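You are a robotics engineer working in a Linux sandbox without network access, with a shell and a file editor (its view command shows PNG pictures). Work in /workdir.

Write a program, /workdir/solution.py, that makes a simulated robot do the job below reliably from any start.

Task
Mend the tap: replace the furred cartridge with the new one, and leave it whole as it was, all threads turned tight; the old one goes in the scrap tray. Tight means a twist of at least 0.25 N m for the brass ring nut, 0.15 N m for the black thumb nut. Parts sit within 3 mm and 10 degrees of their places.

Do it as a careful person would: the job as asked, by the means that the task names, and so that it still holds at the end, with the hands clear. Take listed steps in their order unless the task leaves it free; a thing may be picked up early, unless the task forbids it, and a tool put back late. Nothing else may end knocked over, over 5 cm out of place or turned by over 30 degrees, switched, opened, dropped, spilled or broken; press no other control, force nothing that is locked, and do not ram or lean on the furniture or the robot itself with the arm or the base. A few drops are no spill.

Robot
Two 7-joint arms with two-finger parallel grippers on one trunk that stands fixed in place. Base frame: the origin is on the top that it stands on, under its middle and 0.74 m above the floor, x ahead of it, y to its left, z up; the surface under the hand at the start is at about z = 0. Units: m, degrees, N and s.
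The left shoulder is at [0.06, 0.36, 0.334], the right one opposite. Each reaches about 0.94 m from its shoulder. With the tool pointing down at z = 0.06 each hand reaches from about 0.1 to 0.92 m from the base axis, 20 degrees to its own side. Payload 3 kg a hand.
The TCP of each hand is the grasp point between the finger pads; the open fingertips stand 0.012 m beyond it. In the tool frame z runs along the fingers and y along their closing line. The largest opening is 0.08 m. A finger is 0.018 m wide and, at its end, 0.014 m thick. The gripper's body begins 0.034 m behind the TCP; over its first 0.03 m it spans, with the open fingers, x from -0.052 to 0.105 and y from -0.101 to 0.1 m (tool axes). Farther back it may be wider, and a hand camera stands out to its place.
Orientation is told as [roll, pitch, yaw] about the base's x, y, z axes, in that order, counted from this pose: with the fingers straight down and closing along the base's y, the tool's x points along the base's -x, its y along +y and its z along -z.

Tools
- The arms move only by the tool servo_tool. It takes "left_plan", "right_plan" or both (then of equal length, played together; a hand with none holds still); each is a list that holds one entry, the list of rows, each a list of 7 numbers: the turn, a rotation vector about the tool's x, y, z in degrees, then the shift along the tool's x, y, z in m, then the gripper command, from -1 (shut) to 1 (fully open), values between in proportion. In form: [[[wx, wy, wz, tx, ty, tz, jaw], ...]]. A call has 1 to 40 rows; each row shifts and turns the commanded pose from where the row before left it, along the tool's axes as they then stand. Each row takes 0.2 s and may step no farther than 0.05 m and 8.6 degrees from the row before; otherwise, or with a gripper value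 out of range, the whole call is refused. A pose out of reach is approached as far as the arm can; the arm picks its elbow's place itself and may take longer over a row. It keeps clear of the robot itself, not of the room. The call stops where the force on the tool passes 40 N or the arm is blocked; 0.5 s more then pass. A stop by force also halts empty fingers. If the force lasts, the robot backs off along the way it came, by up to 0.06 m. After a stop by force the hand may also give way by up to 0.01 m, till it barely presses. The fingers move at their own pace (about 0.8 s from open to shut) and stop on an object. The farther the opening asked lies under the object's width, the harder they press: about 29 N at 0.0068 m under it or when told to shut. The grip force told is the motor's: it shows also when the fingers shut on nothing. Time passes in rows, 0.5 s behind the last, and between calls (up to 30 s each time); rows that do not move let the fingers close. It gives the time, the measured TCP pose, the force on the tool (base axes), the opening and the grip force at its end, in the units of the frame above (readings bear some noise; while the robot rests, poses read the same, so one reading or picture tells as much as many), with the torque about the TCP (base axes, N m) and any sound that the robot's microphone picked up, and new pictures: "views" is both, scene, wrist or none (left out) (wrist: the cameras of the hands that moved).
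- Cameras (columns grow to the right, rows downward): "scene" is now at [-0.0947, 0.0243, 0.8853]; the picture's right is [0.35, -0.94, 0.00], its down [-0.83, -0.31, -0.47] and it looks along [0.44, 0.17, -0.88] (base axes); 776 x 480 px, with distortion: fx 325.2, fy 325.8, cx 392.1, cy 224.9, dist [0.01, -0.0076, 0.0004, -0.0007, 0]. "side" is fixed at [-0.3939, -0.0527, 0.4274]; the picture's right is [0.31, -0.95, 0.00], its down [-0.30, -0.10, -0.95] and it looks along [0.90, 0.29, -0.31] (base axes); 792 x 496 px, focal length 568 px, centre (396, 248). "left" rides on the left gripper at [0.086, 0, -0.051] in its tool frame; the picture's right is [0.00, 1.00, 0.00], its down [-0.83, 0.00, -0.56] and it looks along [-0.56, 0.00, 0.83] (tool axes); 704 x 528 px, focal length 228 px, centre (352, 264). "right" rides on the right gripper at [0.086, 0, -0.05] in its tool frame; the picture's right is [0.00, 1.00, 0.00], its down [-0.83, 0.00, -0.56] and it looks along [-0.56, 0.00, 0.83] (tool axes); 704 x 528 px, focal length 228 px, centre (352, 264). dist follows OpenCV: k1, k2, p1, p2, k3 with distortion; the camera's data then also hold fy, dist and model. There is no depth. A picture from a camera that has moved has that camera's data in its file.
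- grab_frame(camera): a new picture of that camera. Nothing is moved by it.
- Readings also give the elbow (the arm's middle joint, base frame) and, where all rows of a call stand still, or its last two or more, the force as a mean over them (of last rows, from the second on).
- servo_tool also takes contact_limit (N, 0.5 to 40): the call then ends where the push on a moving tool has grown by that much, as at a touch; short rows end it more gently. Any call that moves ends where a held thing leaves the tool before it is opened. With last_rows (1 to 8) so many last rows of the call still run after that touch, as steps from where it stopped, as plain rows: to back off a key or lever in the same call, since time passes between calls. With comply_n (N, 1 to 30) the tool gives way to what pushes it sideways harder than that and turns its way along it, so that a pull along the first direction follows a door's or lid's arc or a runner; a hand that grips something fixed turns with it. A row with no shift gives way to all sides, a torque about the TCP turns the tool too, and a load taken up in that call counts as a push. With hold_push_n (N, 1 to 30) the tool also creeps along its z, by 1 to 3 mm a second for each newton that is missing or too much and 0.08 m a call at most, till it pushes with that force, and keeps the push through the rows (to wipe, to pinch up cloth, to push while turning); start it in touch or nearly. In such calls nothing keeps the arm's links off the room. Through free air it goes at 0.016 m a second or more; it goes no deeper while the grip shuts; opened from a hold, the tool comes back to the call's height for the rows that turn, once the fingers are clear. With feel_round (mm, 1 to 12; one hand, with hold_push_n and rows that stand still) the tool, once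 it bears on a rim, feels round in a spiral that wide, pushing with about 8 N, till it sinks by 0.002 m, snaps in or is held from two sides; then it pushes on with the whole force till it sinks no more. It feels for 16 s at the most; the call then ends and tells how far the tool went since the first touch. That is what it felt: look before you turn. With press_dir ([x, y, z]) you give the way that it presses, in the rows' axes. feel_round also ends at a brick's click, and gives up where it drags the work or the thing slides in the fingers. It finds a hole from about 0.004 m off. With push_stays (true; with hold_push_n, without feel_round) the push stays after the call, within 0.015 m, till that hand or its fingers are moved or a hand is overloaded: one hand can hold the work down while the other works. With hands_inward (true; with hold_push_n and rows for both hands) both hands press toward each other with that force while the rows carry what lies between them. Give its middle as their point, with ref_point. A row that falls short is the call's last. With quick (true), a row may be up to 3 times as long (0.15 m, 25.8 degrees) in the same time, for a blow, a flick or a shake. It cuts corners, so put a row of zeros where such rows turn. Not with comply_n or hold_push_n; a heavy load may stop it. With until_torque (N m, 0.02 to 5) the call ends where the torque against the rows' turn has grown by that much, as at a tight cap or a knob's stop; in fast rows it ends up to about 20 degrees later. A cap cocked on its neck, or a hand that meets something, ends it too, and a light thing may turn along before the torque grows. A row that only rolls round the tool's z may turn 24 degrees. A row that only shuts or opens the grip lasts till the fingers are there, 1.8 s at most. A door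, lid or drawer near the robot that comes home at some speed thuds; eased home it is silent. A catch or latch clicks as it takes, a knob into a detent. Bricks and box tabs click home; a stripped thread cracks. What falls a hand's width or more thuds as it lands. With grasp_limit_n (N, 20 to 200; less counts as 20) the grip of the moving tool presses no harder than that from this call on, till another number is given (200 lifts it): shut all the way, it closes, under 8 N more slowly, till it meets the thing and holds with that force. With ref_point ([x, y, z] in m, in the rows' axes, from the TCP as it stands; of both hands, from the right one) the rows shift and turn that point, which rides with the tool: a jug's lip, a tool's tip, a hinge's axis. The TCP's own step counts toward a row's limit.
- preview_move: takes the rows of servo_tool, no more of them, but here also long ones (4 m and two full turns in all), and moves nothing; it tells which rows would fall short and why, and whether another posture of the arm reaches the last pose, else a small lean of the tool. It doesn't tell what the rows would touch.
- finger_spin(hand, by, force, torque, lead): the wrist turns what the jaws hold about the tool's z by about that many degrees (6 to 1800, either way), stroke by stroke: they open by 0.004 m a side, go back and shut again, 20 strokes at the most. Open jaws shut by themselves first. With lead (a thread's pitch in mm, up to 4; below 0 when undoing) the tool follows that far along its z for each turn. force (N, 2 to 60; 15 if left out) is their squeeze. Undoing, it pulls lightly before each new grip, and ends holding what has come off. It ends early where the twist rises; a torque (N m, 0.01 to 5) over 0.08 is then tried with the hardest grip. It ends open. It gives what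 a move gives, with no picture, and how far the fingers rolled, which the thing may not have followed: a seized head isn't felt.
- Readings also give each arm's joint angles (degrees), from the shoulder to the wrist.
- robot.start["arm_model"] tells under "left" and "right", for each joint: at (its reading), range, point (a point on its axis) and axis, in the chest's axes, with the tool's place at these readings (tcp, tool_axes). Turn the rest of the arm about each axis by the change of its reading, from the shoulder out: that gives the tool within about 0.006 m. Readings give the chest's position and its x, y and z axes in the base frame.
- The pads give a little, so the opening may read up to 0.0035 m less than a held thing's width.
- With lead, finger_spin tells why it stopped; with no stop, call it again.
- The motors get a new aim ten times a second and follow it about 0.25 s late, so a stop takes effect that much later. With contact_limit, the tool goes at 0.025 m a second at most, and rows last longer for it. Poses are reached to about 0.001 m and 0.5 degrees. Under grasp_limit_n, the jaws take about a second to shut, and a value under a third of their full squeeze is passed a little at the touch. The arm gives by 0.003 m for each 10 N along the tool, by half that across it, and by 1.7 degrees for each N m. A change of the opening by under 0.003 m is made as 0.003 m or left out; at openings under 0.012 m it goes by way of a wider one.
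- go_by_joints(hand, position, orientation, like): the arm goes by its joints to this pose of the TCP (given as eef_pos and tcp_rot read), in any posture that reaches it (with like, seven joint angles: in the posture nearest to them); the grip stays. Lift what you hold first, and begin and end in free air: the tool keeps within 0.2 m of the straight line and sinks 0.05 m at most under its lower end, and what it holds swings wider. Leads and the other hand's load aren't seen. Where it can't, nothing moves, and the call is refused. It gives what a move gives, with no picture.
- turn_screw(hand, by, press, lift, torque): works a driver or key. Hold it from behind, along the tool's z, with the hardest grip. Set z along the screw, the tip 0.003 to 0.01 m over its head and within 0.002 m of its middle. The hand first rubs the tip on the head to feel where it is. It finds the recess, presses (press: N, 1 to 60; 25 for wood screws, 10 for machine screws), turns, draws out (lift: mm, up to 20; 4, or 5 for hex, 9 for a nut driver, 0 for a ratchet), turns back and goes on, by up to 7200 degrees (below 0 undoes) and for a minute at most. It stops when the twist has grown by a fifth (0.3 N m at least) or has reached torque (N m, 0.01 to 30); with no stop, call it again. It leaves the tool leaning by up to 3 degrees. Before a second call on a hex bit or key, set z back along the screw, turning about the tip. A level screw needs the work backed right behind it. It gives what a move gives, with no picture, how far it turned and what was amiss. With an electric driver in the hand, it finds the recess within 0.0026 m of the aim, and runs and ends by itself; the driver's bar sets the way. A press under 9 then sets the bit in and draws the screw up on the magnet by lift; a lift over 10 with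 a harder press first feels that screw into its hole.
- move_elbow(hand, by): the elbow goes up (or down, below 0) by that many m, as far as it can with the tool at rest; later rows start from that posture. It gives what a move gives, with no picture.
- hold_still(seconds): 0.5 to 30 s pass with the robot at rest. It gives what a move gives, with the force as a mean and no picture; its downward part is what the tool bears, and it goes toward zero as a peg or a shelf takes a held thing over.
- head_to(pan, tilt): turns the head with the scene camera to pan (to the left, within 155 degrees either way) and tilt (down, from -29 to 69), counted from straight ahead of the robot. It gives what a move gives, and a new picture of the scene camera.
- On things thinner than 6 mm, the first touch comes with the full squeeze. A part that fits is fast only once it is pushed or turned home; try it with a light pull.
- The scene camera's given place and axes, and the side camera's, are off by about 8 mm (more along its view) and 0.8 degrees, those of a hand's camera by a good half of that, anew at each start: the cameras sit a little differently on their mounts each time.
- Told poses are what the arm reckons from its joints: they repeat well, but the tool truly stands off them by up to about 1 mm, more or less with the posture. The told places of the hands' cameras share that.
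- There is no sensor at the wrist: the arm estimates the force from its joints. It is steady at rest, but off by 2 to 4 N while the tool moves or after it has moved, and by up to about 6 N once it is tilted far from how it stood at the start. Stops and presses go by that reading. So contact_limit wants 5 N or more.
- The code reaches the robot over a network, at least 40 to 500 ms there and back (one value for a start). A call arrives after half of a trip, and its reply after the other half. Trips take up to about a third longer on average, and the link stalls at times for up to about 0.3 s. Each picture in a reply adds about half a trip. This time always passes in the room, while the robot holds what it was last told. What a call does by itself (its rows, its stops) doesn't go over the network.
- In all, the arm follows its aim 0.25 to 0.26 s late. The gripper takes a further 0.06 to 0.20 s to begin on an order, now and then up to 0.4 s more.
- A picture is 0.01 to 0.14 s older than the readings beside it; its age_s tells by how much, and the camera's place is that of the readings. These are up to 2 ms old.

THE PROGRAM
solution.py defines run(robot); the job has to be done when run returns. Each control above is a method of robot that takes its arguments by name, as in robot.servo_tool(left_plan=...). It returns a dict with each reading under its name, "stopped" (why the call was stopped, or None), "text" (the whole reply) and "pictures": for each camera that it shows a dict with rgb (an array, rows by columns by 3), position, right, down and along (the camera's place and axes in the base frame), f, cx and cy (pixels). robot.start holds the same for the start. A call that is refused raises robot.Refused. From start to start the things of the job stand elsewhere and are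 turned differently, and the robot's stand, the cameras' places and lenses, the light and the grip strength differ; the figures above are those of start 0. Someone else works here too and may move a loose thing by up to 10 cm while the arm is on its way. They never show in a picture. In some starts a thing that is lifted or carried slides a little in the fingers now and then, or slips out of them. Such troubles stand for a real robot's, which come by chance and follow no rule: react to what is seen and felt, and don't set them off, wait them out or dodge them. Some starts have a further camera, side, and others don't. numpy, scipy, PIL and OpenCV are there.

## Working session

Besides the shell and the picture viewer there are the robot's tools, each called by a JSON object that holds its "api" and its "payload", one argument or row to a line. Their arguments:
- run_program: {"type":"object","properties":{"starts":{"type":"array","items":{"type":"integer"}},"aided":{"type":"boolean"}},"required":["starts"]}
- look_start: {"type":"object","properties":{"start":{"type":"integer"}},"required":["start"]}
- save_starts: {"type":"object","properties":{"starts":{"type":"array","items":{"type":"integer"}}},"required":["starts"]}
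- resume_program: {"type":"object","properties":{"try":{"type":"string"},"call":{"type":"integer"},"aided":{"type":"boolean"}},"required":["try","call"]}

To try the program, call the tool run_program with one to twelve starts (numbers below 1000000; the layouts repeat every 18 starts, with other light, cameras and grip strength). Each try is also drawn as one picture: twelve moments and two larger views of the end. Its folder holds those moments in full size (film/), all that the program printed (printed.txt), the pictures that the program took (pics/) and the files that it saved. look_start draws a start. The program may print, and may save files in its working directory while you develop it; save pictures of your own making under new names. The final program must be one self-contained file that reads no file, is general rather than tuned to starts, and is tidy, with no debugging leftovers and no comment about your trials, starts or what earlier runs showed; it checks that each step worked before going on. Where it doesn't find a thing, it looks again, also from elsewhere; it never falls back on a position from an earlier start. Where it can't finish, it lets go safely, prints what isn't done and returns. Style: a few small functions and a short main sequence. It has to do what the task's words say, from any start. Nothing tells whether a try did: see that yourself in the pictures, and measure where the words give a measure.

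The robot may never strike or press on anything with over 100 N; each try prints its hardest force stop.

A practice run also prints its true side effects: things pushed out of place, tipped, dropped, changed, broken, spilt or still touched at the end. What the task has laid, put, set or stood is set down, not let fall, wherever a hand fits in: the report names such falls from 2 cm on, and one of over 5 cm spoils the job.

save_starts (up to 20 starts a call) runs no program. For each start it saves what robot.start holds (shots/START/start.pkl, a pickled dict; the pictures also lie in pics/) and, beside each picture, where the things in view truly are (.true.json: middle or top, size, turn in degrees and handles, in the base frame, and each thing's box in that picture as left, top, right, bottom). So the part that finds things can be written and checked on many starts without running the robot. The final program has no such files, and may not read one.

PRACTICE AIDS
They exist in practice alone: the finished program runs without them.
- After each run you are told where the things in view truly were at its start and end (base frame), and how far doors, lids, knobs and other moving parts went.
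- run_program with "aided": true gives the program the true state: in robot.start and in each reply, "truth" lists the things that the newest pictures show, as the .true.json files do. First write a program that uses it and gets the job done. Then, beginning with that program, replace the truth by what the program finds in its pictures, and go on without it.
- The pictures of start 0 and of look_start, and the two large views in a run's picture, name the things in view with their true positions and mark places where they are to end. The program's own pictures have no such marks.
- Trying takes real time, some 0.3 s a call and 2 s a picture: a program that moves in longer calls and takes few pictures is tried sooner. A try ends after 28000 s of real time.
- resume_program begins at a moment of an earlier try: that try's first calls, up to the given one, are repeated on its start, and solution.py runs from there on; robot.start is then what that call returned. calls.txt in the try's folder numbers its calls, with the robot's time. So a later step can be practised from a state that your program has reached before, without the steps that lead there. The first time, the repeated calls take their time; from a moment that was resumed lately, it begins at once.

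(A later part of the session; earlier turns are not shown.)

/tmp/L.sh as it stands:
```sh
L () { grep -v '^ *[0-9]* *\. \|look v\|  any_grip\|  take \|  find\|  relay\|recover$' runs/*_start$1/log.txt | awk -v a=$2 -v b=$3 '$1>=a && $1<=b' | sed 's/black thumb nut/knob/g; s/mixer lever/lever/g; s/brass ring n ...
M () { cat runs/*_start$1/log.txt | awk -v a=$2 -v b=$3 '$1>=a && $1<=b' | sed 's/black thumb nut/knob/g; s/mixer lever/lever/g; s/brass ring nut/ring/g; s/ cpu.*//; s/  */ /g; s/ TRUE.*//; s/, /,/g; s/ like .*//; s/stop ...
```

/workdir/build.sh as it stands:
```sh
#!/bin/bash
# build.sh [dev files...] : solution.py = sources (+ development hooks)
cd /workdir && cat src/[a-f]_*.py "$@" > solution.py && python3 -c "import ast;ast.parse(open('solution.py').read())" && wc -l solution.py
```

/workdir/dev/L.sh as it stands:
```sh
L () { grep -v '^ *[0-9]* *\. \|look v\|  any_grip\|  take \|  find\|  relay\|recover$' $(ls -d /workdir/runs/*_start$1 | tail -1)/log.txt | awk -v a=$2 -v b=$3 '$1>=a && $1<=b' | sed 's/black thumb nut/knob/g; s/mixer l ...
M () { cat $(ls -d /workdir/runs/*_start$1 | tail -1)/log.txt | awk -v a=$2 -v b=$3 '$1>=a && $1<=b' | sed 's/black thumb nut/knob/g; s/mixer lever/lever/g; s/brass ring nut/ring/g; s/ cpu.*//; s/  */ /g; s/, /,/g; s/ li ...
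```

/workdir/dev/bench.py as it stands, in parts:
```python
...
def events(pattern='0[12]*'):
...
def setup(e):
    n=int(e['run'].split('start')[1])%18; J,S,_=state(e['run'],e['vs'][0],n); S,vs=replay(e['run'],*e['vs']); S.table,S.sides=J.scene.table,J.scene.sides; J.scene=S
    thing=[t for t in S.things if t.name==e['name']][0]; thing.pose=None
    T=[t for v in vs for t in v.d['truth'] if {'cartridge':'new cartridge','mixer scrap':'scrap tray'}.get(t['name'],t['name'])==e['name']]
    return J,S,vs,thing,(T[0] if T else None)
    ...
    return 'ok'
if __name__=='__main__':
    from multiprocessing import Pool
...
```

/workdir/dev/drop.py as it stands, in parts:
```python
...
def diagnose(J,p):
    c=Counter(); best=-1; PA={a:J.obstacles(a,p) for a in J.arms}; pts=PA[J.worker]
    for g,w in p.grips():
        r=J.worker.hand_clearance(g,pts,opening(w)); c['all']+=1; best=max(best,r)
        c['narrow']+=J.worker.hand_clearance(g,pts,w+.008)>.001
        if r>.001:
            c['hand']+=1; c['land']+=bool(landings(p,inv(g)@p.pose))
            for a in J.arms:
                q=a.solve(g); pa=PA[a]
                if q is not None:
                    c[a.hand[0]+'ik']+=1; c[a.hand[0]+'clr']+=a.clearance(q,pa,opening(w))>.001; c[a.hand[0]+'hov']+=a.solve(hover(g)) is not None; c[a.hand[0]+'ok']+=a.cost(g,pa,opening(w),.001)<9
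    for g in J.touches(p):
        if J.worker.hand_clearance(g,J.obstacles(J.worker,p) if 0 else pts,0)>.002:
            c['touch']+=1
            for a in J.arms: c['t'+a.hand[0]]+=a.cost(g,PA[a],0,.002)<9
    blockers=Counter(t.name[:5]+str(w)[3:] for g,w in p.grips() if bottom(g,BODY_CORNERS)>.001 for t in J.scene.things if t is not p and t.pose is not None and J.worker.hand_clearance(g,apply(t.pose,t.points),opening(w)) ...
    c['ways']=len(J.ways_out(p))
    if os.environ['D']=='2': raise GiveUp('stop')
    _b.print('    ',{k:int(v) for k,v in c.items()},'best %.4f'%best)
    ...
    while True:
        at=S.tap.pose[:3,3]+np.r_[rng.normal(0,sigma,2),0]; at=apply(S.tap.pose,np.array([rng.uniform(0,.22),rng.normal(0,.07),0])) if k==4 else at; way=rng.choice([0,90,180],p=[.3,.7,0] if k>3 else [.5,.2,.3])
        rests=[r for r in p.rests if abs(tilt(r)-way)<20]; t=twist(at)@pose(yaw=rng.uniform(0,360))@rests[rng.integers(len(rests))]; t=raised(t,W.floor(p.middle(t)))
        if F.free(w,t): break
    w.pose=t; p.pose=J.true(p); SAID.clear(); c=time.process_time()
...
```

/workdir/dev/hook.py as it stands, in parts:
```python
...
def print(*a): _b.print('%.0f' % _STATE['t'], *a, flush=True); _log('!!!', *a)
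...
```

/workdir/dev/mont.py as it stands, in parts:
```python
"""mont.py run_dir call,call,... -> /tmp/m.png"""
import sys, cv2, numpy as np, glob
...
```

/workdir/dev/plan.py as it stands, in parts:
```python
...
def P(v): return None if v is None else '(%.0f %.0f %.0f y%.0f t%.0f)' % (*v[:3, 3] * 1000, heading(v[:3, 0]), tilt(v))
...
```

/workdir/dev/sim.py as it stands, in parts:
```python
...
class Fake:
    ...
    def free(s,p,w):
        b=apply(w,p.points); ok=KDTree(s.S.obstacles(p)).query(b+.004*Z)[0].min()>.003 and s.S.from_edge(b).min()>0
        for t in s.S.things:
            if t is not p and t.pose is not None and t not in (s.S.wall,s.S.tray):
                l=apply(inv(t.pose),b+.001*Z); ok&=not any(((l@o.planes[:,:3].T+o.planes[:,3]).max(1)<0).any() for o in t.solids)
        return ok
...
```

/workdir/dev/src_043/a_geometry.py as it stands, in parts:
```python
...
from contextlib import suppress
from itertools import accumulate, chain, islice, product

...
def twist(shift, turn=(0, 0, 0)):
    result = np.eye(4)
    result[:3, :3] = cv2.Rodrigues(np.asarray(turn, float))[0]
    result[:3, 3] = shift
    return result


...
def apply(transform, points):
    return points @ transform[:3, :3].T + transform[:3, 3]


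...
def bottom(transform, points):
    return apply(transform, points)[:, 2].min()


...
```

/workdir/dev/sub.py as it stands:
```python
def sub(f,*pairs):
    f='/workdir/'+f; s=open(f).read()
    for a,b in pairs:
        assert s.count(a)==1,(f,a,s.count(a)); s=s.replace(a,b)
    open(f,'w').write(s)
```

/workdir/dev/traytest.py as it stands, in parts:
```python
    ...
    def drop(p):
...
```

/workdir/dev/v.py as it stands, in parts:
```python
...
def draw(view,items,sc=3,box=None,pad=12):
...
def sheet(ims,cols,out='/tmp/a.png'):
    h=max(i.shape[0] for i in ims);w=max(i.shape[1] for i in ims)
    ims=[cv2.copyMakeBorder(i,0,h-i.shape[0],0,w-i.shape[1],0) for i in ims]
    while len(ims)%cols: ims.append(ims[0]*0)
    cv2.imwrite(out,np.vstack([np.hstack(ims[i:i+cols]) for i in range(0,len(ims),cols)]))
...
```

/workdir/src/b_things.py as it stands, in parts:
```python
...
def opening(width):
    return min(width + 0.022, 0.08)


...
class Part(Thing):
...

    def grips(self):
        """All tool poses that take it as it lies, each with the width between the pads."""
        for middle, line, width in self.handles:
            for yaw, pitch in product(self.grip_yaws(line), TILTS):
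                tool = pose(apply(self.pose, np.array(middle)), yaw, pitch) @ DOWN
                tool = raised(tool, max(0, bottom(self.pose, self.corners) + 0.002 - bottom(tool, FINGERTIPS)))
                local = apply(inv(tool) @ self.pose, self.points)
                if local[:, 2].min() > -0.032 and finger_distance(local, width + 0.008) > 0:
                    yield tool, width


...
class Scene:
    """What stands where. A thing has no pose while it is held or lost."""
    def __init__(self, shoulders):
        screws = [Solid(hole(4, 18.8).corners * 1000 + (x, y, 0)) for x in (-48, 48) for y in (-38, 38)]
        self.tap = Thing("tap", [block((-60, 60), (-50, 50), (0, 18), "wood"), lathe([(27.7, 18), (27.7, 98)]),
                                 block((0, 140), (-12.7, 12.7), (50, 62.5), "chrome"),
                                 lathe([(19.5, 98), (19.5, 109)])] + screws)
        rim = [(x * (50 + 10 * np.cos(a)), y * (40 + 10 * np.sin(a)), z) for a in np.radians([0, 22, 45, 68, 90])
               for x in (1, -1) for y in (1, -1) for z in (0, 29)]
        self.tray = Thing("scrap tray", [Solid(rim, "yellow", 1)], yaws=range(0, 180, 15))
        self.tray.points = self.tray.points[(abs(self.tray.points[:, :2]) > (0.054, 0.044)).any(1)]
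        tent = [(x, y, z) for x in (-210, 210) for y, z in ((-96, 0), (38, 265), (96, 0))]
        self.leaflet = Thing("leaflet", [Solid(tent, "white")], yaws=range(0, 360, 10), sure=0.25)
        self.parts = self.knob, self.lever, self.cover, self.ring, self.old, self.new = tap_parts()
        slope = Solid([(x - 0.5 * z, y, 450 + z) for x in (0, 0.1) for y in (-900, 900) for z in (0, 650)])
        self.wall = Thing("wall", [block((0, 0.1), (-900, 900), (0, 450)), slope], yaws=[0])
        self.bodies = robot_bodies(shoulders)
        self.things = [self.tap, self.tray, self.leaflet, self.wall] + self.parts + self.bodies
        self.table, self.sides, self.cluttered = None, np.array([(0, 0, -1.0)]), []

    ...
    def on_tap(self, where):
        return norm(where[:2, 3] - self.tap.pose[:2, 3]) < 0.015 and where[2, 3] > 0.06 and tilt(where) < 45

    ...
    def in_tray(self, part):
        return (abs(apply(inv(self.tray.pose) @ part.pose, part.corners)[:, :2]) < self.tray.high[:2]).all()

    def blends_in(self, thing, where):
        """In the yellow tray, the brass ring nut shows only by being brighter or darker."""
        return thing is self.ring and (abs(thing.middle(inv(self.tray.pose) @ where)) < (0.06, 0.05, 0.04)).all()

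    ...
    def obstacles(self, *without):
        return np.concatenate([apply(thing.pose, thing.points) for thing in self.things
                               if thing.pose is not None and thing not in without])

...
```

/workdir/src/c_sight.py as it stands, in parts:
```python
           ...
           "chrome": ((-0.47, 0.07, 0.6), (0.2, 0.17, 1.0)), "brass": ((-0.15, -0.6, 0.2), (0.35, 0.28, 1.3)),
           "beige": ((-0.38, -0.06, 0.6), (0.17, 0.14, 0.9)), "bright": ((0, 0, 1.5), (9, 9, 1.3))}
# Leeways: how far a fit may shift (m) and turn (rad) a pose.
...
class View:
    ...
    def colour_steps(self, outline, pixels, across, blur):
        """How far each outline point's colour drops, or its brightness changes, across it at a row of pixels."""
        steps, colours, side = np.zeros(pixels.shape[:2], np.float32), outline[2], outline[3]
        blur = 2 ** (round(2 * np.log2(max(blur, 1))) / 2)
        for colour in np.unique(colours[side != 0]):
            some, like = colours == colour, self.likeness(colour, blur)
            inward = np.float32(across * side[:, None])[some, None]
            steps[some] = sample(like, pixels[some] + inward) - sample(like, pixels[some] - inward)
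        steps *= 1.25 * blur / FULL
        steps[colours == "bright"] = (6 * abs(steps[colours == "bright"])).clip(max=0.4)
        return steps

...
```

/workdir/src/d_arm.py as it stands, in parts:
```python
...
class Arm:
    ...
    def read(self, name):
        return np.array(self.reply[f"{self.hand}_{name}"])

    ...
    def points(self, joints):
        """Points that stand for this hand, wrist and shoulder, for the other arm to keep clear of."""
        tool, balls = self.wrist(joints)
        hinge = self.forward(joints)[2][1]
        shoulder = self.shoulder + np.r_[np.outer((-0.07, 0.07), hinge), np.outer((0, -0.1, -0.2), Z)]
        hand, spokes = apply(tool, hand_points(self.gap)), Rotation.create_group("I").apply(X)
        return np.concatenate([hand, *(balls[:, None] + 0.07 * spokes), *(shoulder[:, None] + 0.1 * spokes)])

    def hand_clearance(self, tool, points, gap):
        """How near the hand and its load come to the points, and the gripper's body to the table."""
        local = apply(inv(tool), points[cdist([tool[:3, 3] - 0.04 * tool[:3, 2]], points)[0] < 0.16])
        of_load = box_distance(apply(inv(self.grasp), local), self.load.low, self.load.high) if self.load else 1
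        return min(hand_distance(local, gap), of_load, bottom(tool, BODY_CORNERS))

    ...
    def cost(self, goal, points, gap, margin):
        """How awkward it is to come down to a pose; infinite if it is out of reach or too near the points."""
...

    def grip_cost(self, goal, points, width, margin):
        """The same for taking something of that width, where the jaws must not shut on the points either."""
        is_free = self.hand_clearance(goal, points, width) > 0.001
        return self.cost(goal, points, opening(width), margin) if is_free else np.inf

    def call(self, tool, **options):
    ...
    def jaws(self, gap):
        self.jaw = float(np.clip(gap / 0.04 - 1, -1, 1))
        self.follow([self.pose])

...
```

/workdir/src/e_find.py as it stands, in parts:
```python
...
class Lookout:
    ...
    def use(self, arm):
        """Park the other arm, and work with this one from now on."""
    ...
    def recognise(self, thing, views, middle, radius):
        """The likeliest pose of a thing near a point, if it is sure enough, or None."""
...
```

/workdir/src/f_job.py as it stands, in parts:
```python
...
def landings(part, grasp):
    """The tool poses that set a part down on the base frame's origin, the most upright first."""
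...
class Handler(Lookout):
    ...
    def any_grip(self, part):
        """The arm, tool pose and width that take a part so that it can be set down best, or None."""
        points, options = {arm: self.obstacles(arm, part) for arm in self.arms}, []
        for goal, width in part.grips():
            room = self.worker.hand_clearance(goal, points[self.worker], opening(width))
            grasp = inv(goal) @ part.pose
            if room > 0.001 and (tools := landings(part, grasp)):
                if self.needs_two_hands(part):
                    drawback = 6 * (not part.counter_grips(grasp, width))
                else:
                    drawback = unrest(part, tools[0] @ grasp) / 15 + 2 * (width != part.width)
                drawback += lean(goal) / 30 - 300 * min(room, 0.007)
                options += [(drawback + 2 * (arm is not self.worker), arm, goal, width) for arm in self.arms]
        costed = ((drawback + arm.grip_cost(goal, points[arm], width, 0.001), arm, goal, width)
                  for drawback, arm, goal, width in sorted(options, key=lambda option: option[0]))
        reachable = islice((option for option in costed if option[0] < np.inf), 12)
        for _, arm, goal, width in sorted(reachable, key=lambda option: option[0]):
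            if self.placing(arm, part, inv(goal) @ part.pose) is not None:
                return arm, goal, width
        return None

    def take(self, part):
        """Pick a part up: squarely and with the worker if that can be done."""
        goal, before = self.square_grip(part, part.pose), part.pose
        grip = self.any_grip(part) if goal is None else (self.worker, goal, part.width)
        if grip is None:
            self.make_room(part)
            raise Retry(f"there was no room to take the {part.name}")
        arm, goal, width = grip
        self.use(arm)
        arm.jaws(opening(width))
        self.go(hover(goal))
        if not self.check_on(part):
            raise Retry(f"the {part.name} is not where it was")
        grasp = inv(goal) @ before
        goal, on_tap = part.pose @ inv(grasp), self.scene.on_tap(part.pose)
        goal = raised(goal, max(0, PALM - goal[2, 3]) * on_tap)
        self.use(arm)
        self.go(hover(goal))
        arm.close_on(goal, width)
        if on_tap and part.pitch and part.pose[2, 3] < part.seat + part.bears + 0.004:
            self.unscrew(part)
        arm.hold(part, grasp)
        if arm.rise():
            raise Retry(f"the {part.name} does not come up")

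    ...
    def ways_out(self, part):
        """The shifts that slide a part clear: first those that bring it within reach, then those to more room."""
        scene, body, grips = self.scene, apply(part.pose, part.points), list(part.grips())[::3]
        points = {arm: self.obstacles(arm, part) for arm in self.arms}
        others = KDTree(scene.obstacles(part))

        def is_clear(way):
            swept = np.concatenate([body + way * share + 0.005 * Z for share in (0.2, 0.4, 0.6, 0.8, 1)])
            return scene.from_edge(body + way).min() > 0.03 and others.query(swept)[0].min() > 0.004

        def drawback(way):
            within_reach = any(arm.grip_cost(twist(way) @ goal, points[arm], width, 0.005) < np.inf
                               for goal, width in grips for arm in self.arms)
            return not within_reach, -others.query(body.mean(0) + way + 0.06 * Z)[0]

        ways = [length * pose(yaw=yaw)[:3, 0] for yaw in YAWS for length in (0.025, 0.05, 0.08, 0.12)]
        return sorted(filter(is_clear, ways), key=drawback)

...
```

{"api": "run_program", "payload": {
  "starts": [3,6,8,10,13,15],
  "aided": true
}}

```text
start 3: the program ran to its end; ended at 1069 s after 352 calls; force stops 0; side effects: none; picture: runs/044_start3/film.png
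truly, at the start (base frame, m): cartridge middle [0.423, -0.129, 0.04], turned -19.0 degrees; mixer lever middle [0.34, -0.212, 0.139], turned -45.0 degrees; chrome cover middle [0.318, -0.191, 0.112], turned -45.0 degrees; black thumb nut middle [0.318, -0.191, 0.158], turned -45.0 degrees; mixer scrap top [0.495, -0.382, 0.004], turned -45.0 degrees; leaflet middle [0.632, -0.051, 0.133], turned -52.0 degrees; scrap tray middle [0.495, -0.382, 0.015], turned -45.0 degrees
truly, at the end (base frame, m): cartridge middle [0.423, -0.129, 0.04], turned -19.0 degrees; mixer lever middle [0.378, -0.529, 0.011], turned -108.0 degrees; brass ring nut middle [0.508, -0.385, 0.013], turned 102.0 degrees; chrome cover middle [0.438, -0.628, 0.014], turned -108.0 degrees; black thumb nut middle [0.219, -0.029, 0.009], turned 108.0 degrees; furred cartridge middle [0.317, -0.192, 0.118], turned -45.0 degrees; mixer scrap top [0.495, -0.382, 0.004], turned -45.0 degrees; scrap tray middle [0.495, -0.382, 0.015], turned -45.0 degrees; leaflet middle [0.632, -0.051, 0.133], turned -52.0 degrees
472 DROPPED brass ring nut
500   FOUND (29.7 15.5 4.1 y153 t0) (463.6 -371.3 4.1 y-72 t0) TRUE [0.463, -0.371, 0.013] z[0.004, 0.021] y102.0 t0
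546 Trying again: there was no room to take the brass ring nut.
595 Trying again: there was no room to take the brass ring nut.
642 Trying again: there was no room to take the brass ring nut.
689 Trying again: there was no room to take the brass ring nut.
738 Trying again: there was no room to take the brass ring nut.
781 Trying again: there was no room to take the brass ring nut.
824 Trying again: there was no room to take the brass ring nut.
870 Trying again: there was no room to take the brass ring nut.
914 Trying again: there was no room to take the brass ring nut.
964 Trying again: there was no room to take the brass ring nut.
1009 Trying again: there was no room to take the brass ring nut.
1054 Trying again: there was no room to take the brass ring nut.
1054 GAVE UP too much went wrong

start 6: the program ran to its end; ended at 1146 s after 347 calls; force stops 0; side effects: none; picture: runs/044_start6/film.png
truly, at the start (base frame, m): cartridge middle [0.166, -0.071, 0.04], turned 124.0 degrees; mixer lever middle [0.34, -0.212, 0.139], turned -45.0 degrees; chrome cover middle [0.318, -0.191, 0.112], turned -45.0 degrees; black thumb nut middle [0.318, -0.191, 0.158], turned -45.0 degrees; mixer scrap top [0.495, -0.382, 0.004], turned -45.0 degrees; leaflet middle [0.582, -0.022, 0.133], turned -26.0 degrees; scrap tray middle [0.495, -0.382, 0.015], turned -45.0 degrees
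truly, at the end (base frame, m): cartridge middle [0.166, -0.071, 0.04], turned 124.0 degrees; mixer lever middle [0.388, -0.536, 0.011], turned -109.0 degrees; brass ring nut middle [0.512, -0.387, 0.013], turned 1.0 degrees; chrome cover middle [0.189, 0.025, 0.014], turned 18.0 degrees; black thumb nut middle [0.249, -0.035, 0.009], turned 83.0 degrees; furred cartridge middle [0.317, -0.192, 0.118], turned -45.0 degrees; mixer scrap top [0.495, -0.382, 0.004], turned -45.0 degrees; scrap tray middle [0.495, -0.382, 0.015], turned -45.0 degrees; leaflet middle [0.582, -0.022, 0.133], turned -26.0 degrees
500 DROPPED brass ring nut
534   FOUND (-9.8 -9.1 4.1 y63 t0) (508.2 -382.1 4.1 y-162 t0) TRUE [0.508, -0.382, 0.013] z[0.004, 0.021] y1.0 t0
580 Trying again: there was no room to take the brass ring nut.
631 Trying again: there was no room to take the brass ring nut.
680 Trying again: there was no room to take the brass ring nut.
731 Trying again: there was no room to take the brass ring nut.
782 Trying again: there was no room to take the brass ring nut.
834 Trying again: there was no room to take the brass ring nut.
886 Trying again: there was no room to take the brass ring nut.
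934 Trying again: there was no room to take the brass ring nut.
982 Trying again: there was no room to take the brass ring nut.
1030 Trying again: there was no room to take the brass ring nut.
1082 Trying again: there was no room to take the brass ring nut.
1130 Trying again: there was no room to take the brass ring nut.
1130 GAVE UP too much went wrong

start 8: the program ran to its end; ended at 1540 s after 583 calls; force stops 3, the hardest at 40 N; side effects: none; picture: runs/044_start8/film.png
truly, at the start (base frame, m): cartridge middle [0.265, -0.092, 0.04], turned 12.0 degrees; mixer lever middle [0.34, -0.212, 0.139], turned -45.0 degrees; chrome cover middle [0.318, -0.191, 0.112], turned -45.0 degrees; black thumb nut middle [0.318, -0.191, 0.158], turned -45.0 degrees; mixer scrap top [0.495, -0.382, 0.004], turned -45.0 degrees; leaflet middle [0.581, -0.022, 0.133], turned -30.0 degrees; scrap tray middle [0.495, -0.382, 0.015], turned -45.0 degrees
truly, at the end (base frame, m): cartridge middle [0.265, -0.092, 0.04], turned 12.0 degrees; mixer lever middle [0.474, -0.396, 0.019], turned 156.0 degrees; chrome cover middle [0.318, -0.191, 0.112], turned -45.0 degrees; black thumb nut middle [0.191, -0.006, 0.009], turned 150.0 degrees; furred cartridge middle [0.317, -0.192, 0.117], turned -45.0 degrees; mixer scrap top [0.497, -0.38, 0.004], turned -45.0 degrees; scrap tray middle [0.497, -0.38, 0.015], turned -45.0 degrees; leaflet middle [0.581, -0.022, 0.133], turned -30.0 degrees
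249 DROPPED black thumb nut
635   FOUND (13.1 19.3 16.3 y-94 t90) (472.1 -386.3 16.3 y34 t90) TRUE [0.479, -0.382, 0.016] z[-0.002, 0.034] y-55.0 t86
676 Trying again: there was no room to take the black thumb nut.
779   RIGHTED
807 Trying again: the mixer lever slipped.
880 DROPPED mixer lever
918   FOUND (-4.0 -27.8 22.9 y-4 t88) (517.7 -365.5 22.9 y130 t88) TRUE [0.505, -0.337, 0.03] z[0.0, 0.061] y131.0 t90
970 Trying again: there was no room to take the mixer lever.
1022 Trying again: there was no room to take the mixer lever.
1073 Trying again: there was no room to take the mixer lever.
1122 Trying again: there was no room to take the mixer lever.
1173 Trying again: there was no room to take the mixer lever.
1219 Trying again: there was no room to take the mixer lever.
1269 Trying again: there was no room to take the mixer lever.
1316 Trying again: there was no room to take the mixer lever.
1362 Trying again: there was no room to take the mixer lever.
1414 Trying again: there was no room to take the mixer lever.
1468 Trying again: there was no room to take the mixer lever.
1523 Trying again: there was no room to take the mixer lever.
1523 GAVE UP too much went wrong

start 10: the program ran to its end; ended at 1204 s after 353 calls; force stops 0; side effects: none; picture: runs/044_start10/film.png
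truly, at the start (base frame, m): cartridge middle [0.22, -0.266, 0.04], turned -53.0 degrees; mixer lever middle [0.34, -0.212, 0.139], turned -45.0 degrees; chrome cover middle [0.318, -0.191, 0.112], turned -45.0 degrees; black thumb nut middle [0.318, -0.191, 0.158], turned -45.0 degrees; mixer scrap top [0.495, -0.382, 0.004], turned -45.0 degrees; leaflet middle [0.592, -0.084, 0.133], turned -27.0 degrees; scrap tray middle [0.495, -0.382, 0.015], turned -45.0 degrees
truly, at the end (base frame, m): cartridge middle [0.22, -0.266, 0.04], turned -53.0 degrees; mixer lever middle [0.391, -0.531, 0.011], turned -107.0 degrees; brass ring nut middle [0.482, -0.37, 0.013], turned 161.0 degrees; chrome cover middle [0.45, -0.63, 0.014], turned -108.0 degrees; black thumb nut middle [0.21, -0.03, 0.009], turned 91.0 degrees; furred cartridge middle [0.317, -0.192, 0.118], turned -45.0 degrees; mixer scrap top [0.495, -0.382, 0.004], turned -45.0 degrees; scrap tray middle [0.495, -0.382, 0.015], turned -45.0 degrees; leaflet middle [0.592, -0.084, 0.133], turned -27.0 degrees
523 DROPPED brass ring nut
555   FOUND (-19.5 -13.0 4.1 y-171 t0) (518.2 -386.4 4.1 y-36 t0) TRUE [0.518, -0.386, 0.013] z[0.004, 0.021] y161.0 t0
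604 Trying again: there was no room to take the brass ring nut.
657 Trying again: there was no room to take the brass ring nut.
710 Trying again: there was no room to take the brass ring nut.
763 Trying again: there was no room to take the brass ring nut.
817 Trying again: there was no room to take the brass ring nut.
870 Trying again: there was no room to take the brass ring nut.
921 Trying again: there was no room to take the brass ring nut.
976 Trying again: there was no room to take the brass ring nut.
1031 Trying again: there was no room to take the brass ring nut.
1080 Trying again: there was no room to take the brass ring nut.
1136 Trying again: there was no room to take the brass ring nut.
1188 Trying again: there was no room to take the brass ring nut.
1188 GAVE UP too much went wrong

start 13: the program ran to its end; ended at 1128 s after 389 calls; force stops 0; side effects: none; picture: runs/044_start13/film.png
truly, at the start (base frame, m): cartridge middle [0.084, -0.163, 0.04], turned 69.0 degrees; mixer lever middle [0.34, -0.212, 0.139], turned -45.0 degrees; chrome cover middle [0.318, -0.191, 0.112], turned -45.0 degrees; black thumb nut middle [0.318, -0.191, 0.158], turned -45.0 degrees; mixer scrap top [0.495, -0.382, 0.004], turned -45.0 degrees; leaflet middle [0.566, -0.01, 0.133], turned -61.0 degrees; scrap tray middle [0.495, -0.382, 0.015], turned -45.0 degrees
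truly, at the end (base frame, m): cartridge middle [0.084, -0.163, 0.04], turned 69.0 degrees; mixer lever middle [0.396, -0.54, 0.011], turned -108.0 degrees; brass ring nut middle [0.484, -0.373, 0.013], turned -114.0 degrees; chrome cover middle [0.276, -0.04, 0.014], turned -18.0 degrees; black thumb nut middle [0.195, -0.02, 0.009], turned 68.0 degrees; furred cartridge middle [0.317, -0.192, 0.118], turned -45.0 degrees; mixer scrap top [0.498, -0.381, 0.004], turned -46.0 degrees; scrap tray middle [0.498, -0.381, 0.015], turned -46.0 degrees; leaflet middle [0.566, -0.01, 0.133], turned -61.0 degrees
471 DROPPED brass ring nut
501   FOUND (32.9 -2.3 20.7 y81 t180) (473.7 -357.1 20.7 y-144 t180) TRUE [0.475, -0.359, 0.013] z[0.004, 0.021] y-116.0 t180
576 Trying again: there was no room to take the brass ring nut.
626 Trying again: there was no room to take the brass ring nut.
676 Trying again: there was no room to take the brass ring nut.
724 Trying again: there was no room to take the brass ring nut.
775 Trying again: there was no room to take the brass ring nut.
820 Trying again: there was no room to take the brass ring nut.
866 Trying again: there was no room to take the brass ring nut.
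921 Trying again: there was no room to take the brass ring nut.
968 Trying again: there was no room to take the brass ring nut.
1015 Trying again: there was no room to take the brass ring nut.
1066 Trying again: there was no room to take the brass ring nut.
1114 Trying again: there was no room to take the brass ring nut.
1114 GAVE UP too much went wrong

start 15: the program ran to its end; ended at 1210 s after 404 calls; force stops 0; side effects: none; picture: runs/044_start15/film.png
truly, at the start (base frame, m): cartridge middle [0.15, -0.081, 0.04], turned 14.0 degrees; mixer lever middle [0.34, -0.212, 0.139], turned -45.0 degrees; chrome cover middle [0.318, -0.191, 0.112], turned -45.0 degrees; black thumb nut middle [0.318, -0.191, 0.158], turned -45.0 degrees; mixer scrap top [0.495, -0.382, 0.004], turned -45.0 degrees; leaflet middle [0.625, -0.032, 0.133], turned -35.0 degrees; scrap tray middle [0.495, -0.382, 0.015], turned -45.0 degrees
truly, at the end (base frame, m): cartridge middle [0.15, -0.081, 0.04], turned 14.0 degrees; mixer lever middle [0.39, -0.544, 0.011], turned -108.0 degrees; brass ring nut middle [0.493, -0.367, 0.013], turned 21.0 degrees; chrome cover middle [0.27, -0.065, 0.014], turned -18.0 degrees; black thumb nut middle [0.19, -0.005, 0.009], turned 39.0 degrees; furred cartridge middle [0.317, -0.192, 0.117], turned -45.0 degrees; mixer scrap top [0.493, -0.389, 0.004], turned -49.0 degrees; scrap tray middle [0.493, -0.389, 0.015], turned -49.0 degrees; leaflet middle [0.625, -0.032, 0.133], turned -35.0 degrees
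474 Trying again: the brass ring nut slipped.
535 DROPPED brass ring nut
567   FOUND (3.4 16.4 20.7 y81 t180) (480.8 -390.7 20.7 y-144 t180) TRUE [0.48, -0.392, 0.013] z[0.004, 0.021] y15.0 t180
647 Trying again: there was no room to take the brass ring nut.
698 Trying again: there was no room to take the brass ring nut.
747 Trying again: there was no room to take the brass ring nut.
798 Trying again: there was no room to take the brass ring nut.
850 Trying again: there was no room to take the brass ring nut.
898 Trying again: there was no room to take the brass ring nut.
950 Trying again: there was no room to take the brass ring nut.
997 Trying again: there was no room to take the brass ring nut.
1049 Trying again: there was no room to take the brass ring nut.
1098 Trying again: there was no room to take the brass ring nut.
1146 Trying again: there was no room to take the brass ring nut.
1197 Trying again: there was no room to take the brass ring nut.
1197 GAVE UP too much went wrong
```

```bash
cd /workdir && cat > /tmp/e.py <<'E'
exec(open('/workdir/dev/sub.py').read())
sub('src/a_geometry.py',('islice, product','islice, product, takewhile'))
sub('src/d_arm.py',
('''    def grip_cost(self, goal, points, width, margin):
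        """The same for taking something of that width, where the jaws must not shut on the points either."""
        is_free = self.hand_clearance(goal, points, width) > 0.001
        return self.cost(goal, points, opening(width), margin) if is_free else np.inf
''','''    def free_opening(self, goal, points, width):
        """How wide the jaws may be at a pose, to shut on something of that width without meeting the points."""
        gaps = np.linspace(width, opening(width), 4)
        return max(takewhile(lambda gap: self.hand_clearance(goal, points, gap) > 0.001, gaps), default=0)

    def grip_cost(self, goal, points, width, margin=0.001):
        gap = self.free_opening(goal, points, width)
        return self.cost(goal, points, gap, margin) if gap > width else np.inf
'''))
sub('src/b_things.py',
('''    def grips(self):
        """All tool poses that take it as it lies, each with the width between the pads."""
        for middle, line, width in self.handles:
''','''    def grips(self, in_tray):
        """All tool poses that take it as it lies, each with the width between the pads."""
        for middle, line, width in self.handles:
            # Beside a wide handle, only the fingertips fit in the tray.
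            lowest = bottom(self.pose, self.corners) + (0.01 if in_tray and width > 0.03 else 0.002)
'''),
('max(0, bottom(self.pose, self.corners) + 0.002 - bottom(tool','max(0, lowest - bottom(tool'),
('(0.054, 0.044)','(0.056, 0.046)'))
sub('src/f_job.py',
('''        for goal, width in part.grips():
            room = self.worker.hand_clearance(goal, points[self.worker], opening(width))
            grasp = inv(goal) @ part.pose
            if room > 0.001 and (tools := landings(part, grasp)):
''','''        for goal, width in part.grips(self.scene.in_tray(part)):
            gap, grasp = self.worker.free_opening(goal, points[self.worker], width), inv(goal) @ part.pose
            if gap > width and (tools := landings(part, grasp)):
                room = self.worker.hand_clearance(goal, points[self.worker], gap) - (opening(width) - gap) / 2
'''),
('width, 0.001), arm, goal, width)','width), arm, goal, width)'),
('''        arm, goal, width = grip
        self.use(arm)
        arm.jaws(opening(width))
''','''        (arm, goal, width), on_tap = grip, self.scene.on_tap(part.pose)
        self.use(arm)
        arm.jaws(opening(width) if on_tap else arm.free_opening(goal, self.obstacles(arm, part), width))
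'''),
('''        goal, on_tap = part.pose @ inv(grasp), self.scene.on_tap(part.pose)
''','''        goal = part.pose @ inv(grasp)
'''),
('''        scene, body, grips = self.scene, apply(part.pose, part.points), list(part.grips())[::3]
''','''        scene, body = self.scene, apply(part.pose, part.points)
        grips = list(part.grips(scene.in_tray(part)))[::3]
'''),
('''arm.grip_cost(twist(way) @ goal, points[arm], width, 0.005) < np.inf''','''arm.grip_cost(twist(way) @ goal, points[arm], width, MARGIN) < np.inf'''),
('PALM = ','MARGIN = 0.001\nPALM = '))
sub('dev/drop.py',("way=rng.choice([0,90,180]","at=apply(S.tray.pose,np.r_[rng.uniform(-1,1,2)*(.05,.04),0]) if os.environ.get('TRAY') else at; way=rng.choice([0,90,180]"),
("if F.free(w,t): break","w.pose=t; ok=F.free(w,t) and (W.in_tray(w) or not os.environ.get('TRAY')); w.pose=None\n        if ok: break"))
s=open('/workdir/dev/drop.py').read().replace('p.grips()','p.grips(J.scene.in_tray(p))'); open('/workdir/dev/drop.py','w').write(s)
E
python3 /tmp/e.py && (TRAY=1 K=3 timeout 500 python3 dev/drop.py 0 15 > /tmp/o1 2>&1 & TRAY=1 K=2 timeout 500 python3 dev/drop.py 18 33 > /tmp/o2 2>&1; wait; cut -c1-200 /tmp/o1 /tmp/o2)
```

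```text
{'OK': 16}
{'OK': 16}
```

```bash
cd /workdir && (TRAY=1 K=1 timeout 550 python3 dev/drop.py 0 17 > /tmp/o1 2>&1 & (TRAY=1 K=0 timeout 250 python3 dev/drop.py 18 33;TRAY=1 K=3 timeout 250 python3 dev/drop.py 34 60) > /tmp/o2 2>&1; wait; cut -c1-200 /tmp/o1 /tmp/o2); source dev/L.sh; L 8 249 700 | grep -v "  inspect" | cut -c1-150 | head -40
```

```text
0 l mixer lever (241 -12 25 y-24 t180) -> (0 0 129 y0 t0) OK cpu 5 ['84 TOUCH left (208 84 27 y81 t170) 0.0'] [' (208 82 35 y81 t170) 0.0']
1 l mixer lever (296 8 23 y-121 t90) -> (296 8 23 y-121 t90) too much went wrong cpu 5 [] ['there was no room to take ']
{'OK*': 1, 'too much wen': 1, 'OK': 16}
{'OK': 16}
{'OK': 27}
 249 !!! DROPPED knob
 253 search knob [453, -368, 105]
 262 inspect knob [483, -379, 16]
 276 = recognise knob None share 0.34 TRUE [0.479, -0.382, 0.016] z[-0.002, 0.034] y-55.0 t86
 276 inspect knob [385, -241, 12]
 290 = recognise knob None share 0.30 TRUE [0.479, -0.382, 0.016] z[-0.002, 0.034] y-55.0 t86
 290 inspect knob [349, -186, 30]
 302 = recognise knob None share 0.15 TRUE [0.479, -0.382, 0.016] z[-0.002, 0.034] y-55.0 t86
 316 inspect knob [475, -378, 16]
 331 = recognise knob None share 0.33 TRUE [0.479, -0.382, 0.016] z[-0.002, 0.034] y-55.0 t86
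 331 inspect knob [388, -210, 12]
 345 = recognise knob None share 0.22 TRUE [0.479, -0.382, 0.016] z[-0.002, 0.034] y-55.0 t86
 345 inspect knob [377, -205, 30]
 358 = recognise knob None share 0.14 TRUE [0.479, -0.382, 0.016] z[-0.002, 0.034] y-55.0 t86
 371 inspect knob [472, -385, 16]
 386 = recognise knob None share 0.35 TRUE [0.479, -0.382, 0.016] z[-0.002, 0.034] y-55.0 t86
 386 inspect knob [320, -192, 172]
 401 = recognise knob None share 0.23 TRUE [0.479, -0.382, 0.016] z[-0.002, 0.034] y-55.0 t86
 401 inspect knob [919, -109, 12]
 424 = recognise knob None share 0.11 TRUE [0.479, -0.382, 0.016] z[-0.002, 0.034] y-55.0 t86
 442 inspect knob [470, -385, 16]
 456 = recognise knob None share 0.34 TRUE [0.479, -0.382, 0.016] z[-0.002, 0.034] y-55.0 t86
 456 inspect knob [346, -202, 30]
 470 = recognise knob None share 0.14 TRUE [0.479, -0.382, 0.016] z[-0.002, 0.034] y-55.0 t86
 470 inspect knob [332, -241, 30]
 482 = recognise knob None share 0.17 TRUE [0.479, -0.382, 0.016] z[-0.002, 0.034] y-55.0 t86
 498 inspect knob [483, -383, 16]
 511 = recognise knob None share 0.34 TRUE [0.479, -0.382, 0.016] z[-0.002, 0.034] y-55.0 t86
 511 inspect knob [345, -210, 30]
 526 = recognise knob None share 0.12 TRUE [0.479, -0.382, 0.016] z[-0.002, 0.034] y-55.0 t86
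 526 inspect knob [293, -202, 30]
 541 = recognise knob None share 0.12 TRUE [0.479, -0.382, 0.016] z[-0.002, 0.034] y-55.0 t86
 556 inspect knob [486, -378, 16]
 570 = recognise knob None share 0.33 TRUE [0.479, -0.382, 0.016] z[-0.002, 0.034] y-55.0 t86
 570 inspect knob [729, -193, 12]
 592 = recognise knob None share 0.17 TRUE [0.479, -0.382, 0.016] z[-0.002, 0.034] y-55.0 t86
 592 inspect knob [714, -196, 0]
 609 = recognise knob None share 0.18 TRUE [0.479, -0.382, 0.016] z[-0.002, 0.034] y-55.0 t86
 622 inspect knob [480, -382, 4]
 635 = recognise knob (472.1 -386.3 16.3 y34 t90) share 0.47 TRUE [0.479, -0.382, 0.016] z[-0.002, 0.034] y-55.0 t86
```

```bash
cd /workdir && cat > /tmp/k.py <<'E'
exec(open('/workdir/dev/bench.py').read().replace("if __name__=='__main__':","if 0:"))
E=[e for e in events('044_start8') if e['name'].startswith('black') and norm(e['at'][:2]-(.479,-.382))<.02]
ims=[]
_lk=likeliest; SH_=[0,0]
def likeliest(*a,**k): r=_lk(*a,**k); SH_[:]=r; return r
old=Scene.blends_in
for e in E[:4]:
    J,S,vs,thing,T=setup(e); out=[]
    for b in (old,lambda s,t,w: t in s.parts and (abs(t.middle(inv(s.tray.pose) @ w)) < (0.06, 0.05, 0.04)).all()):
        Scene.blends_in=b; J.recognise(thing,vs,e['at'],0.02+thing.size/2); out+=[P(SH_[0]),round(SH_[1],2)]
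    print(e['t'],out,[[t['centre'] for t in v.d['truth'] if t['name']==e['name']] for v in vs])
    ims+=[draw(v,[(thing,SH_[0])],3,pad=25)[:270,:270] for v in vs]
sheet(ims,6,'/tmp/m.png')
E
python3 /tmp/k.py
```

```text
262 ['(479 -382 4 y-1 t0)', np.float64(0.34), '(484 -379 17 y34 t92)', np.float64(0.57)] [[[0.479, -0.382, 0.016]], [[0.479, -0.382, 0.016]], [[0.479, -0.382, 0.016]]]
316 ['(484 -388 16 y-34 t91)', np.float64(0.33), '(472 -386 16 y45 t90)', np.float64(0.61)] [[[0.479, -0.382, 0.016]], [[0.479, -0.382, 0.016]], [[0.479, -0.382, 0.016]]]
371 ['(480 -383 4 y1 t0)', np.float64(0.35), '(485 -379 17 y32 t92)', np.float64(0.58)] [[[0.479, -0.382, 0.016]], [[0.479, -0.382, 0.016]], [[0.479, -0.382, 0.016]]]
442 ['(485 -379 17 y46 t92)', np.float64(0.47), '(485 -379 17 y36 t92)', np.float64(0.56)] [[[0.479, -0.382, 0.016]], [[0.479, -0.382, 0.016]], [[0.479, -0.382, 0.016]]]
```

View /tmp/m.png

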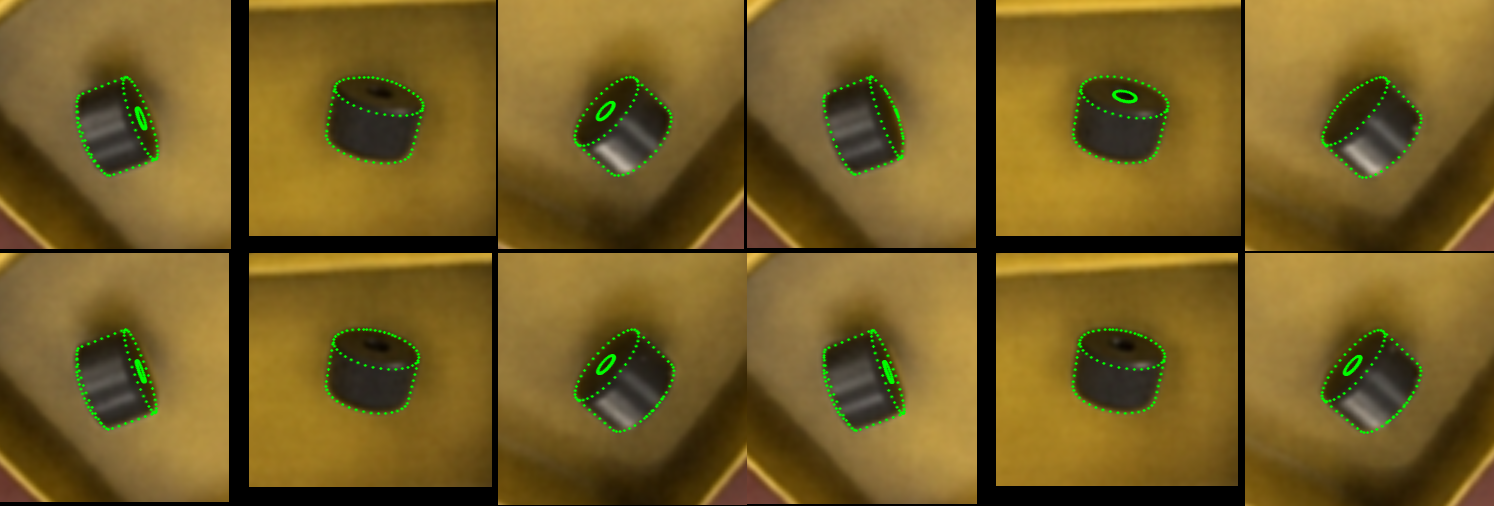

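```bash
cd /workdir && cat > /tmp/e.py <<'E'
exec(open('/workdir/dev/sub.py').read())
sub('src/b_things.py',
('''        """In the yellow tray, the brass ring nut shows only by being brighter or darker."""
        return thing is self.ring and (abs(thing.middle(inv(self.tray.pose) @ where)) < (0.06, 0.05, 0.04)).all()''',
'''        """The shiny parts take on the tray's yellow, and show in it only by being brighter or darker."""
        return thing in self.parts[:4] and (abs(thing.middle(inv(self.tray.pose) @ where)) < (0.06, 0.05, 0.04)).all()'''))
sub('src/c_sight.py',('((0, 0, 1.5), (9, 9, 1.3))','((0, 0, 2.0), (9, 9, 3.0))'),('(6 * abs','(12 * abs'))
sub('src/f_job.py',('MARGIN = 0.001\n',''),('width, MARGIN)','width)'))
E
python3 /tmp/e.py; python3 /tmp/k.py | cut -c1-60 & python3 dev/tray211.py "[(0,0)]"; wait; source dev/L.sh; L 8 880 1130 | grep -v "  inspect" | cut -c1-150 | head -40
```

```text
262 ['(484 -379 17 y44 t92)', np.float64(0.58), '(484 -379 1
316 ['(472 -386 16 y45 t90)', np.float64(0.62), '(472 -386 1
371 ['(485 -379 17 y33 t93)', np.float64(0.59), '(485 -379 1
442 ['(485 -379 17 y40 t92)', np.float64(0.57), '(485 -379 1
([-0.4, -3.7, 4.4], [-0.15, 0.52, 0.25]) (491 -385 0 y-42 t0)
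0 0 139 [ 452. -361.] z0.39 (434 -400 28 y-132 t91) 0.43 True cpu 6.6
0 0 157 [ 430. -398.] z0.19 (478 -423 28 y-132 t81) 0.35 False cpu 5.8
0 0 177 [ 429. -395.] z0.19 (450 -400 28 y-139 t88) 0.32 False cpu 6.6
0 0 195 [ 551. -408.] z0.19 (521 -387 4 y-2 t0) 0.59 True cpu 6.5
0 0 219 [ 537. -384.] z0.19 (521 -387 4 y-2 t0) 0.59 True cpu 7.6
0 0 244 [ 527. -385.] z0.19 (521 -387 4 y-0 t0) 0.58 True cpu 7.9
0 0 268 [ 539. -385.] z0.19 (521 -387 4 y-2 t0) 0.59 True cpu 7.7
0 0 280 [ 489. -349.] z0.19 (521 -387 4 y-1 t0) 0.55 True cpu 8.2
0 0 299 [ 431. -398.] z0.19 (473 -435 31 y-132 t104) 0.36 False cpu 6.5
0 0 334 [ 520. -388.] z0.17 (521 -387 4 y3 t0) 0.58 True cpu 7.9
0 0 353 [ 491. -348.] z0.18 (496 -356 4 y1 t0) 0.60 True cpu 8.0
0 0 365 [ 510. -329.] z0.19 (496 -356 4 y-1 t0) 0.58 True cpu 7.6
[('(521 -388 4 y0 t0)', [416.58, 0.62]), ('(446 -387 28 y-139 t90)', [130.48, 0.41]), ('(520 -421 28 y-52 t90)', [123.88, 0.39])]
 880 !!! DROPPED lever
 884 search lever [472, -379, 134]
 895 inspect lever [514, -361, 23]
 918 = recognise lever (517.7 -365.5 22.9 y130 t88) share 0.60 TRUE [0.505, -0.337, 0.03] z[0.0, 0.061] y131.0 t90
 918 !!! FOUND (-4.0 -27.8 22.9 y-4 t88) (517.7 -365.5 22.9 y130 t88) TRUE [0.505, -0.337, 0.03] z[0.0, 0.061] y131.0 t90
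 918 take_off lever@(517.7 -365.5 22.9 y130 t88)
 935 = any_grip lever@(517.7 -365.5 22.9 y130 t88) None share 0.60 TRUE [0.505, -0.337, 0.03] z[0.0, 0.061] y131.0 t90
 935 make_room lever@(517.7 -365.5 22.9 y130 t88)
 935 drag lever@(517.7 -365.5 22.9 y130 t88)
 960 inspect lever@(517.7 -365.5 22.9 y130 t88) [491, -384, 31]
 970 = recognise lever (525.2 -388.0 23.0 y144 t89) share 0.61 TRUE [0.506, -0.362, 0.019] z[-0.007, 0.044] y146.0 t90
 970 !!! Trying again: there was no room to take the lever.
 985 take_off lever@(525.2 -388.0 23.0 y144 t89)
 987 = any_grip lever@(525.2 -388.0 23.0 y144 t89) None share 0.61 TRUE [0.506, -0.362, 0.019] z[-0.007, 0.044] y146.0 t90
 987 make_room lever@(525.2 -388.0 23.0 y144 t89)
 987 drag lever@(525.2 -388.0 23.0 y144 t89)
 1011 inspect lever@(525.2 -388.0 23.0 y144 t89) [492, -382, 19]
 1022 = recognise lever (524.7 -388.8 23.3 y152 t90) share 0.62 TRUE [0.502, -0.366, 0.019] z[-0.007, 0.044] y154.0 t90
 1022 !!! Trying again: there was no room to take the lever.
 1036 take_off lever@(524.7 -388.8 23.3 y152 t90)
 1038 = any_grip lever@(524.7 -388.8 23.3 y152 t90) None share 0.62 TRUE [0.502, -0.366, 0.019] z[-0.007, 0.044] y154.0 t90
 1038 make_room lever@(524.7 -388.8 23.3 y152 t90)
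 1038 drag lever@(524.7 -388.8 23.3 y152 t90)
 1061 inspect lever@(524.7 -388.8 23.3 y152 t90) [489, -386, 19]
 1073 = recognise lever (525.2 -388.4 23.0 y154 t89) share 0.59 TRUE [0.502, -0.366, 0.019] z[-0.007, 0.044] y156.0 t90
 1073 !!! Trying again: there was no room to take the lever.
 1087 take_off lever@(525.2 -388.4 23.0 y154 t89)
 1089 = any_grip lever@(525.2 -388.4 23.0 y154 t89) None share 0.59 TRUE [0.502, -0.366, 0.019] z[-0.007, 0.044] y156.0 t90
 1089 make_room lever@(525.2 -388.4 23.0 y154 t89)
 1089 drag lever@(525.2 -388.4 23.0 y154 t89)
 1112 inspect lever@(525.2 -388.4 23.0 y154 t89) [488, -386, 19]
 1122 = recognise lever (523.5 -389.7 23.0 y154 t90) share 0.58 TRUE [0.5, -0.368, 0.019] z[-0.007, 0.044] y156.0 t90
 1122 !!! Trying again: there was no room to take the lever.
```

```bash
cd /workdir && sed -i 's/^_PLANS = .*/_PLANS = ["knob lever cover RING COVER RING COVER RING RING COVER", "knob lever COVER RING LEVER KNOB COVER RING LEVER", "knob LEVER KNOB LEVER COVER NEW KNOB LEVER"]/' dev/traytest.py && cat >> dev/traytest.py <<'E'
_print = print; _SEEN = []
def print(*a):
    (_log if a in _SEEN[-2:-1] and a in _SEEN[-1:] else _print)(*a); _SEEN.append(a)
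E
./build.sh dev/hook.py dev/traytest.py; awk 'length>120' src/*.py
```

```text
1632 solution.py
```

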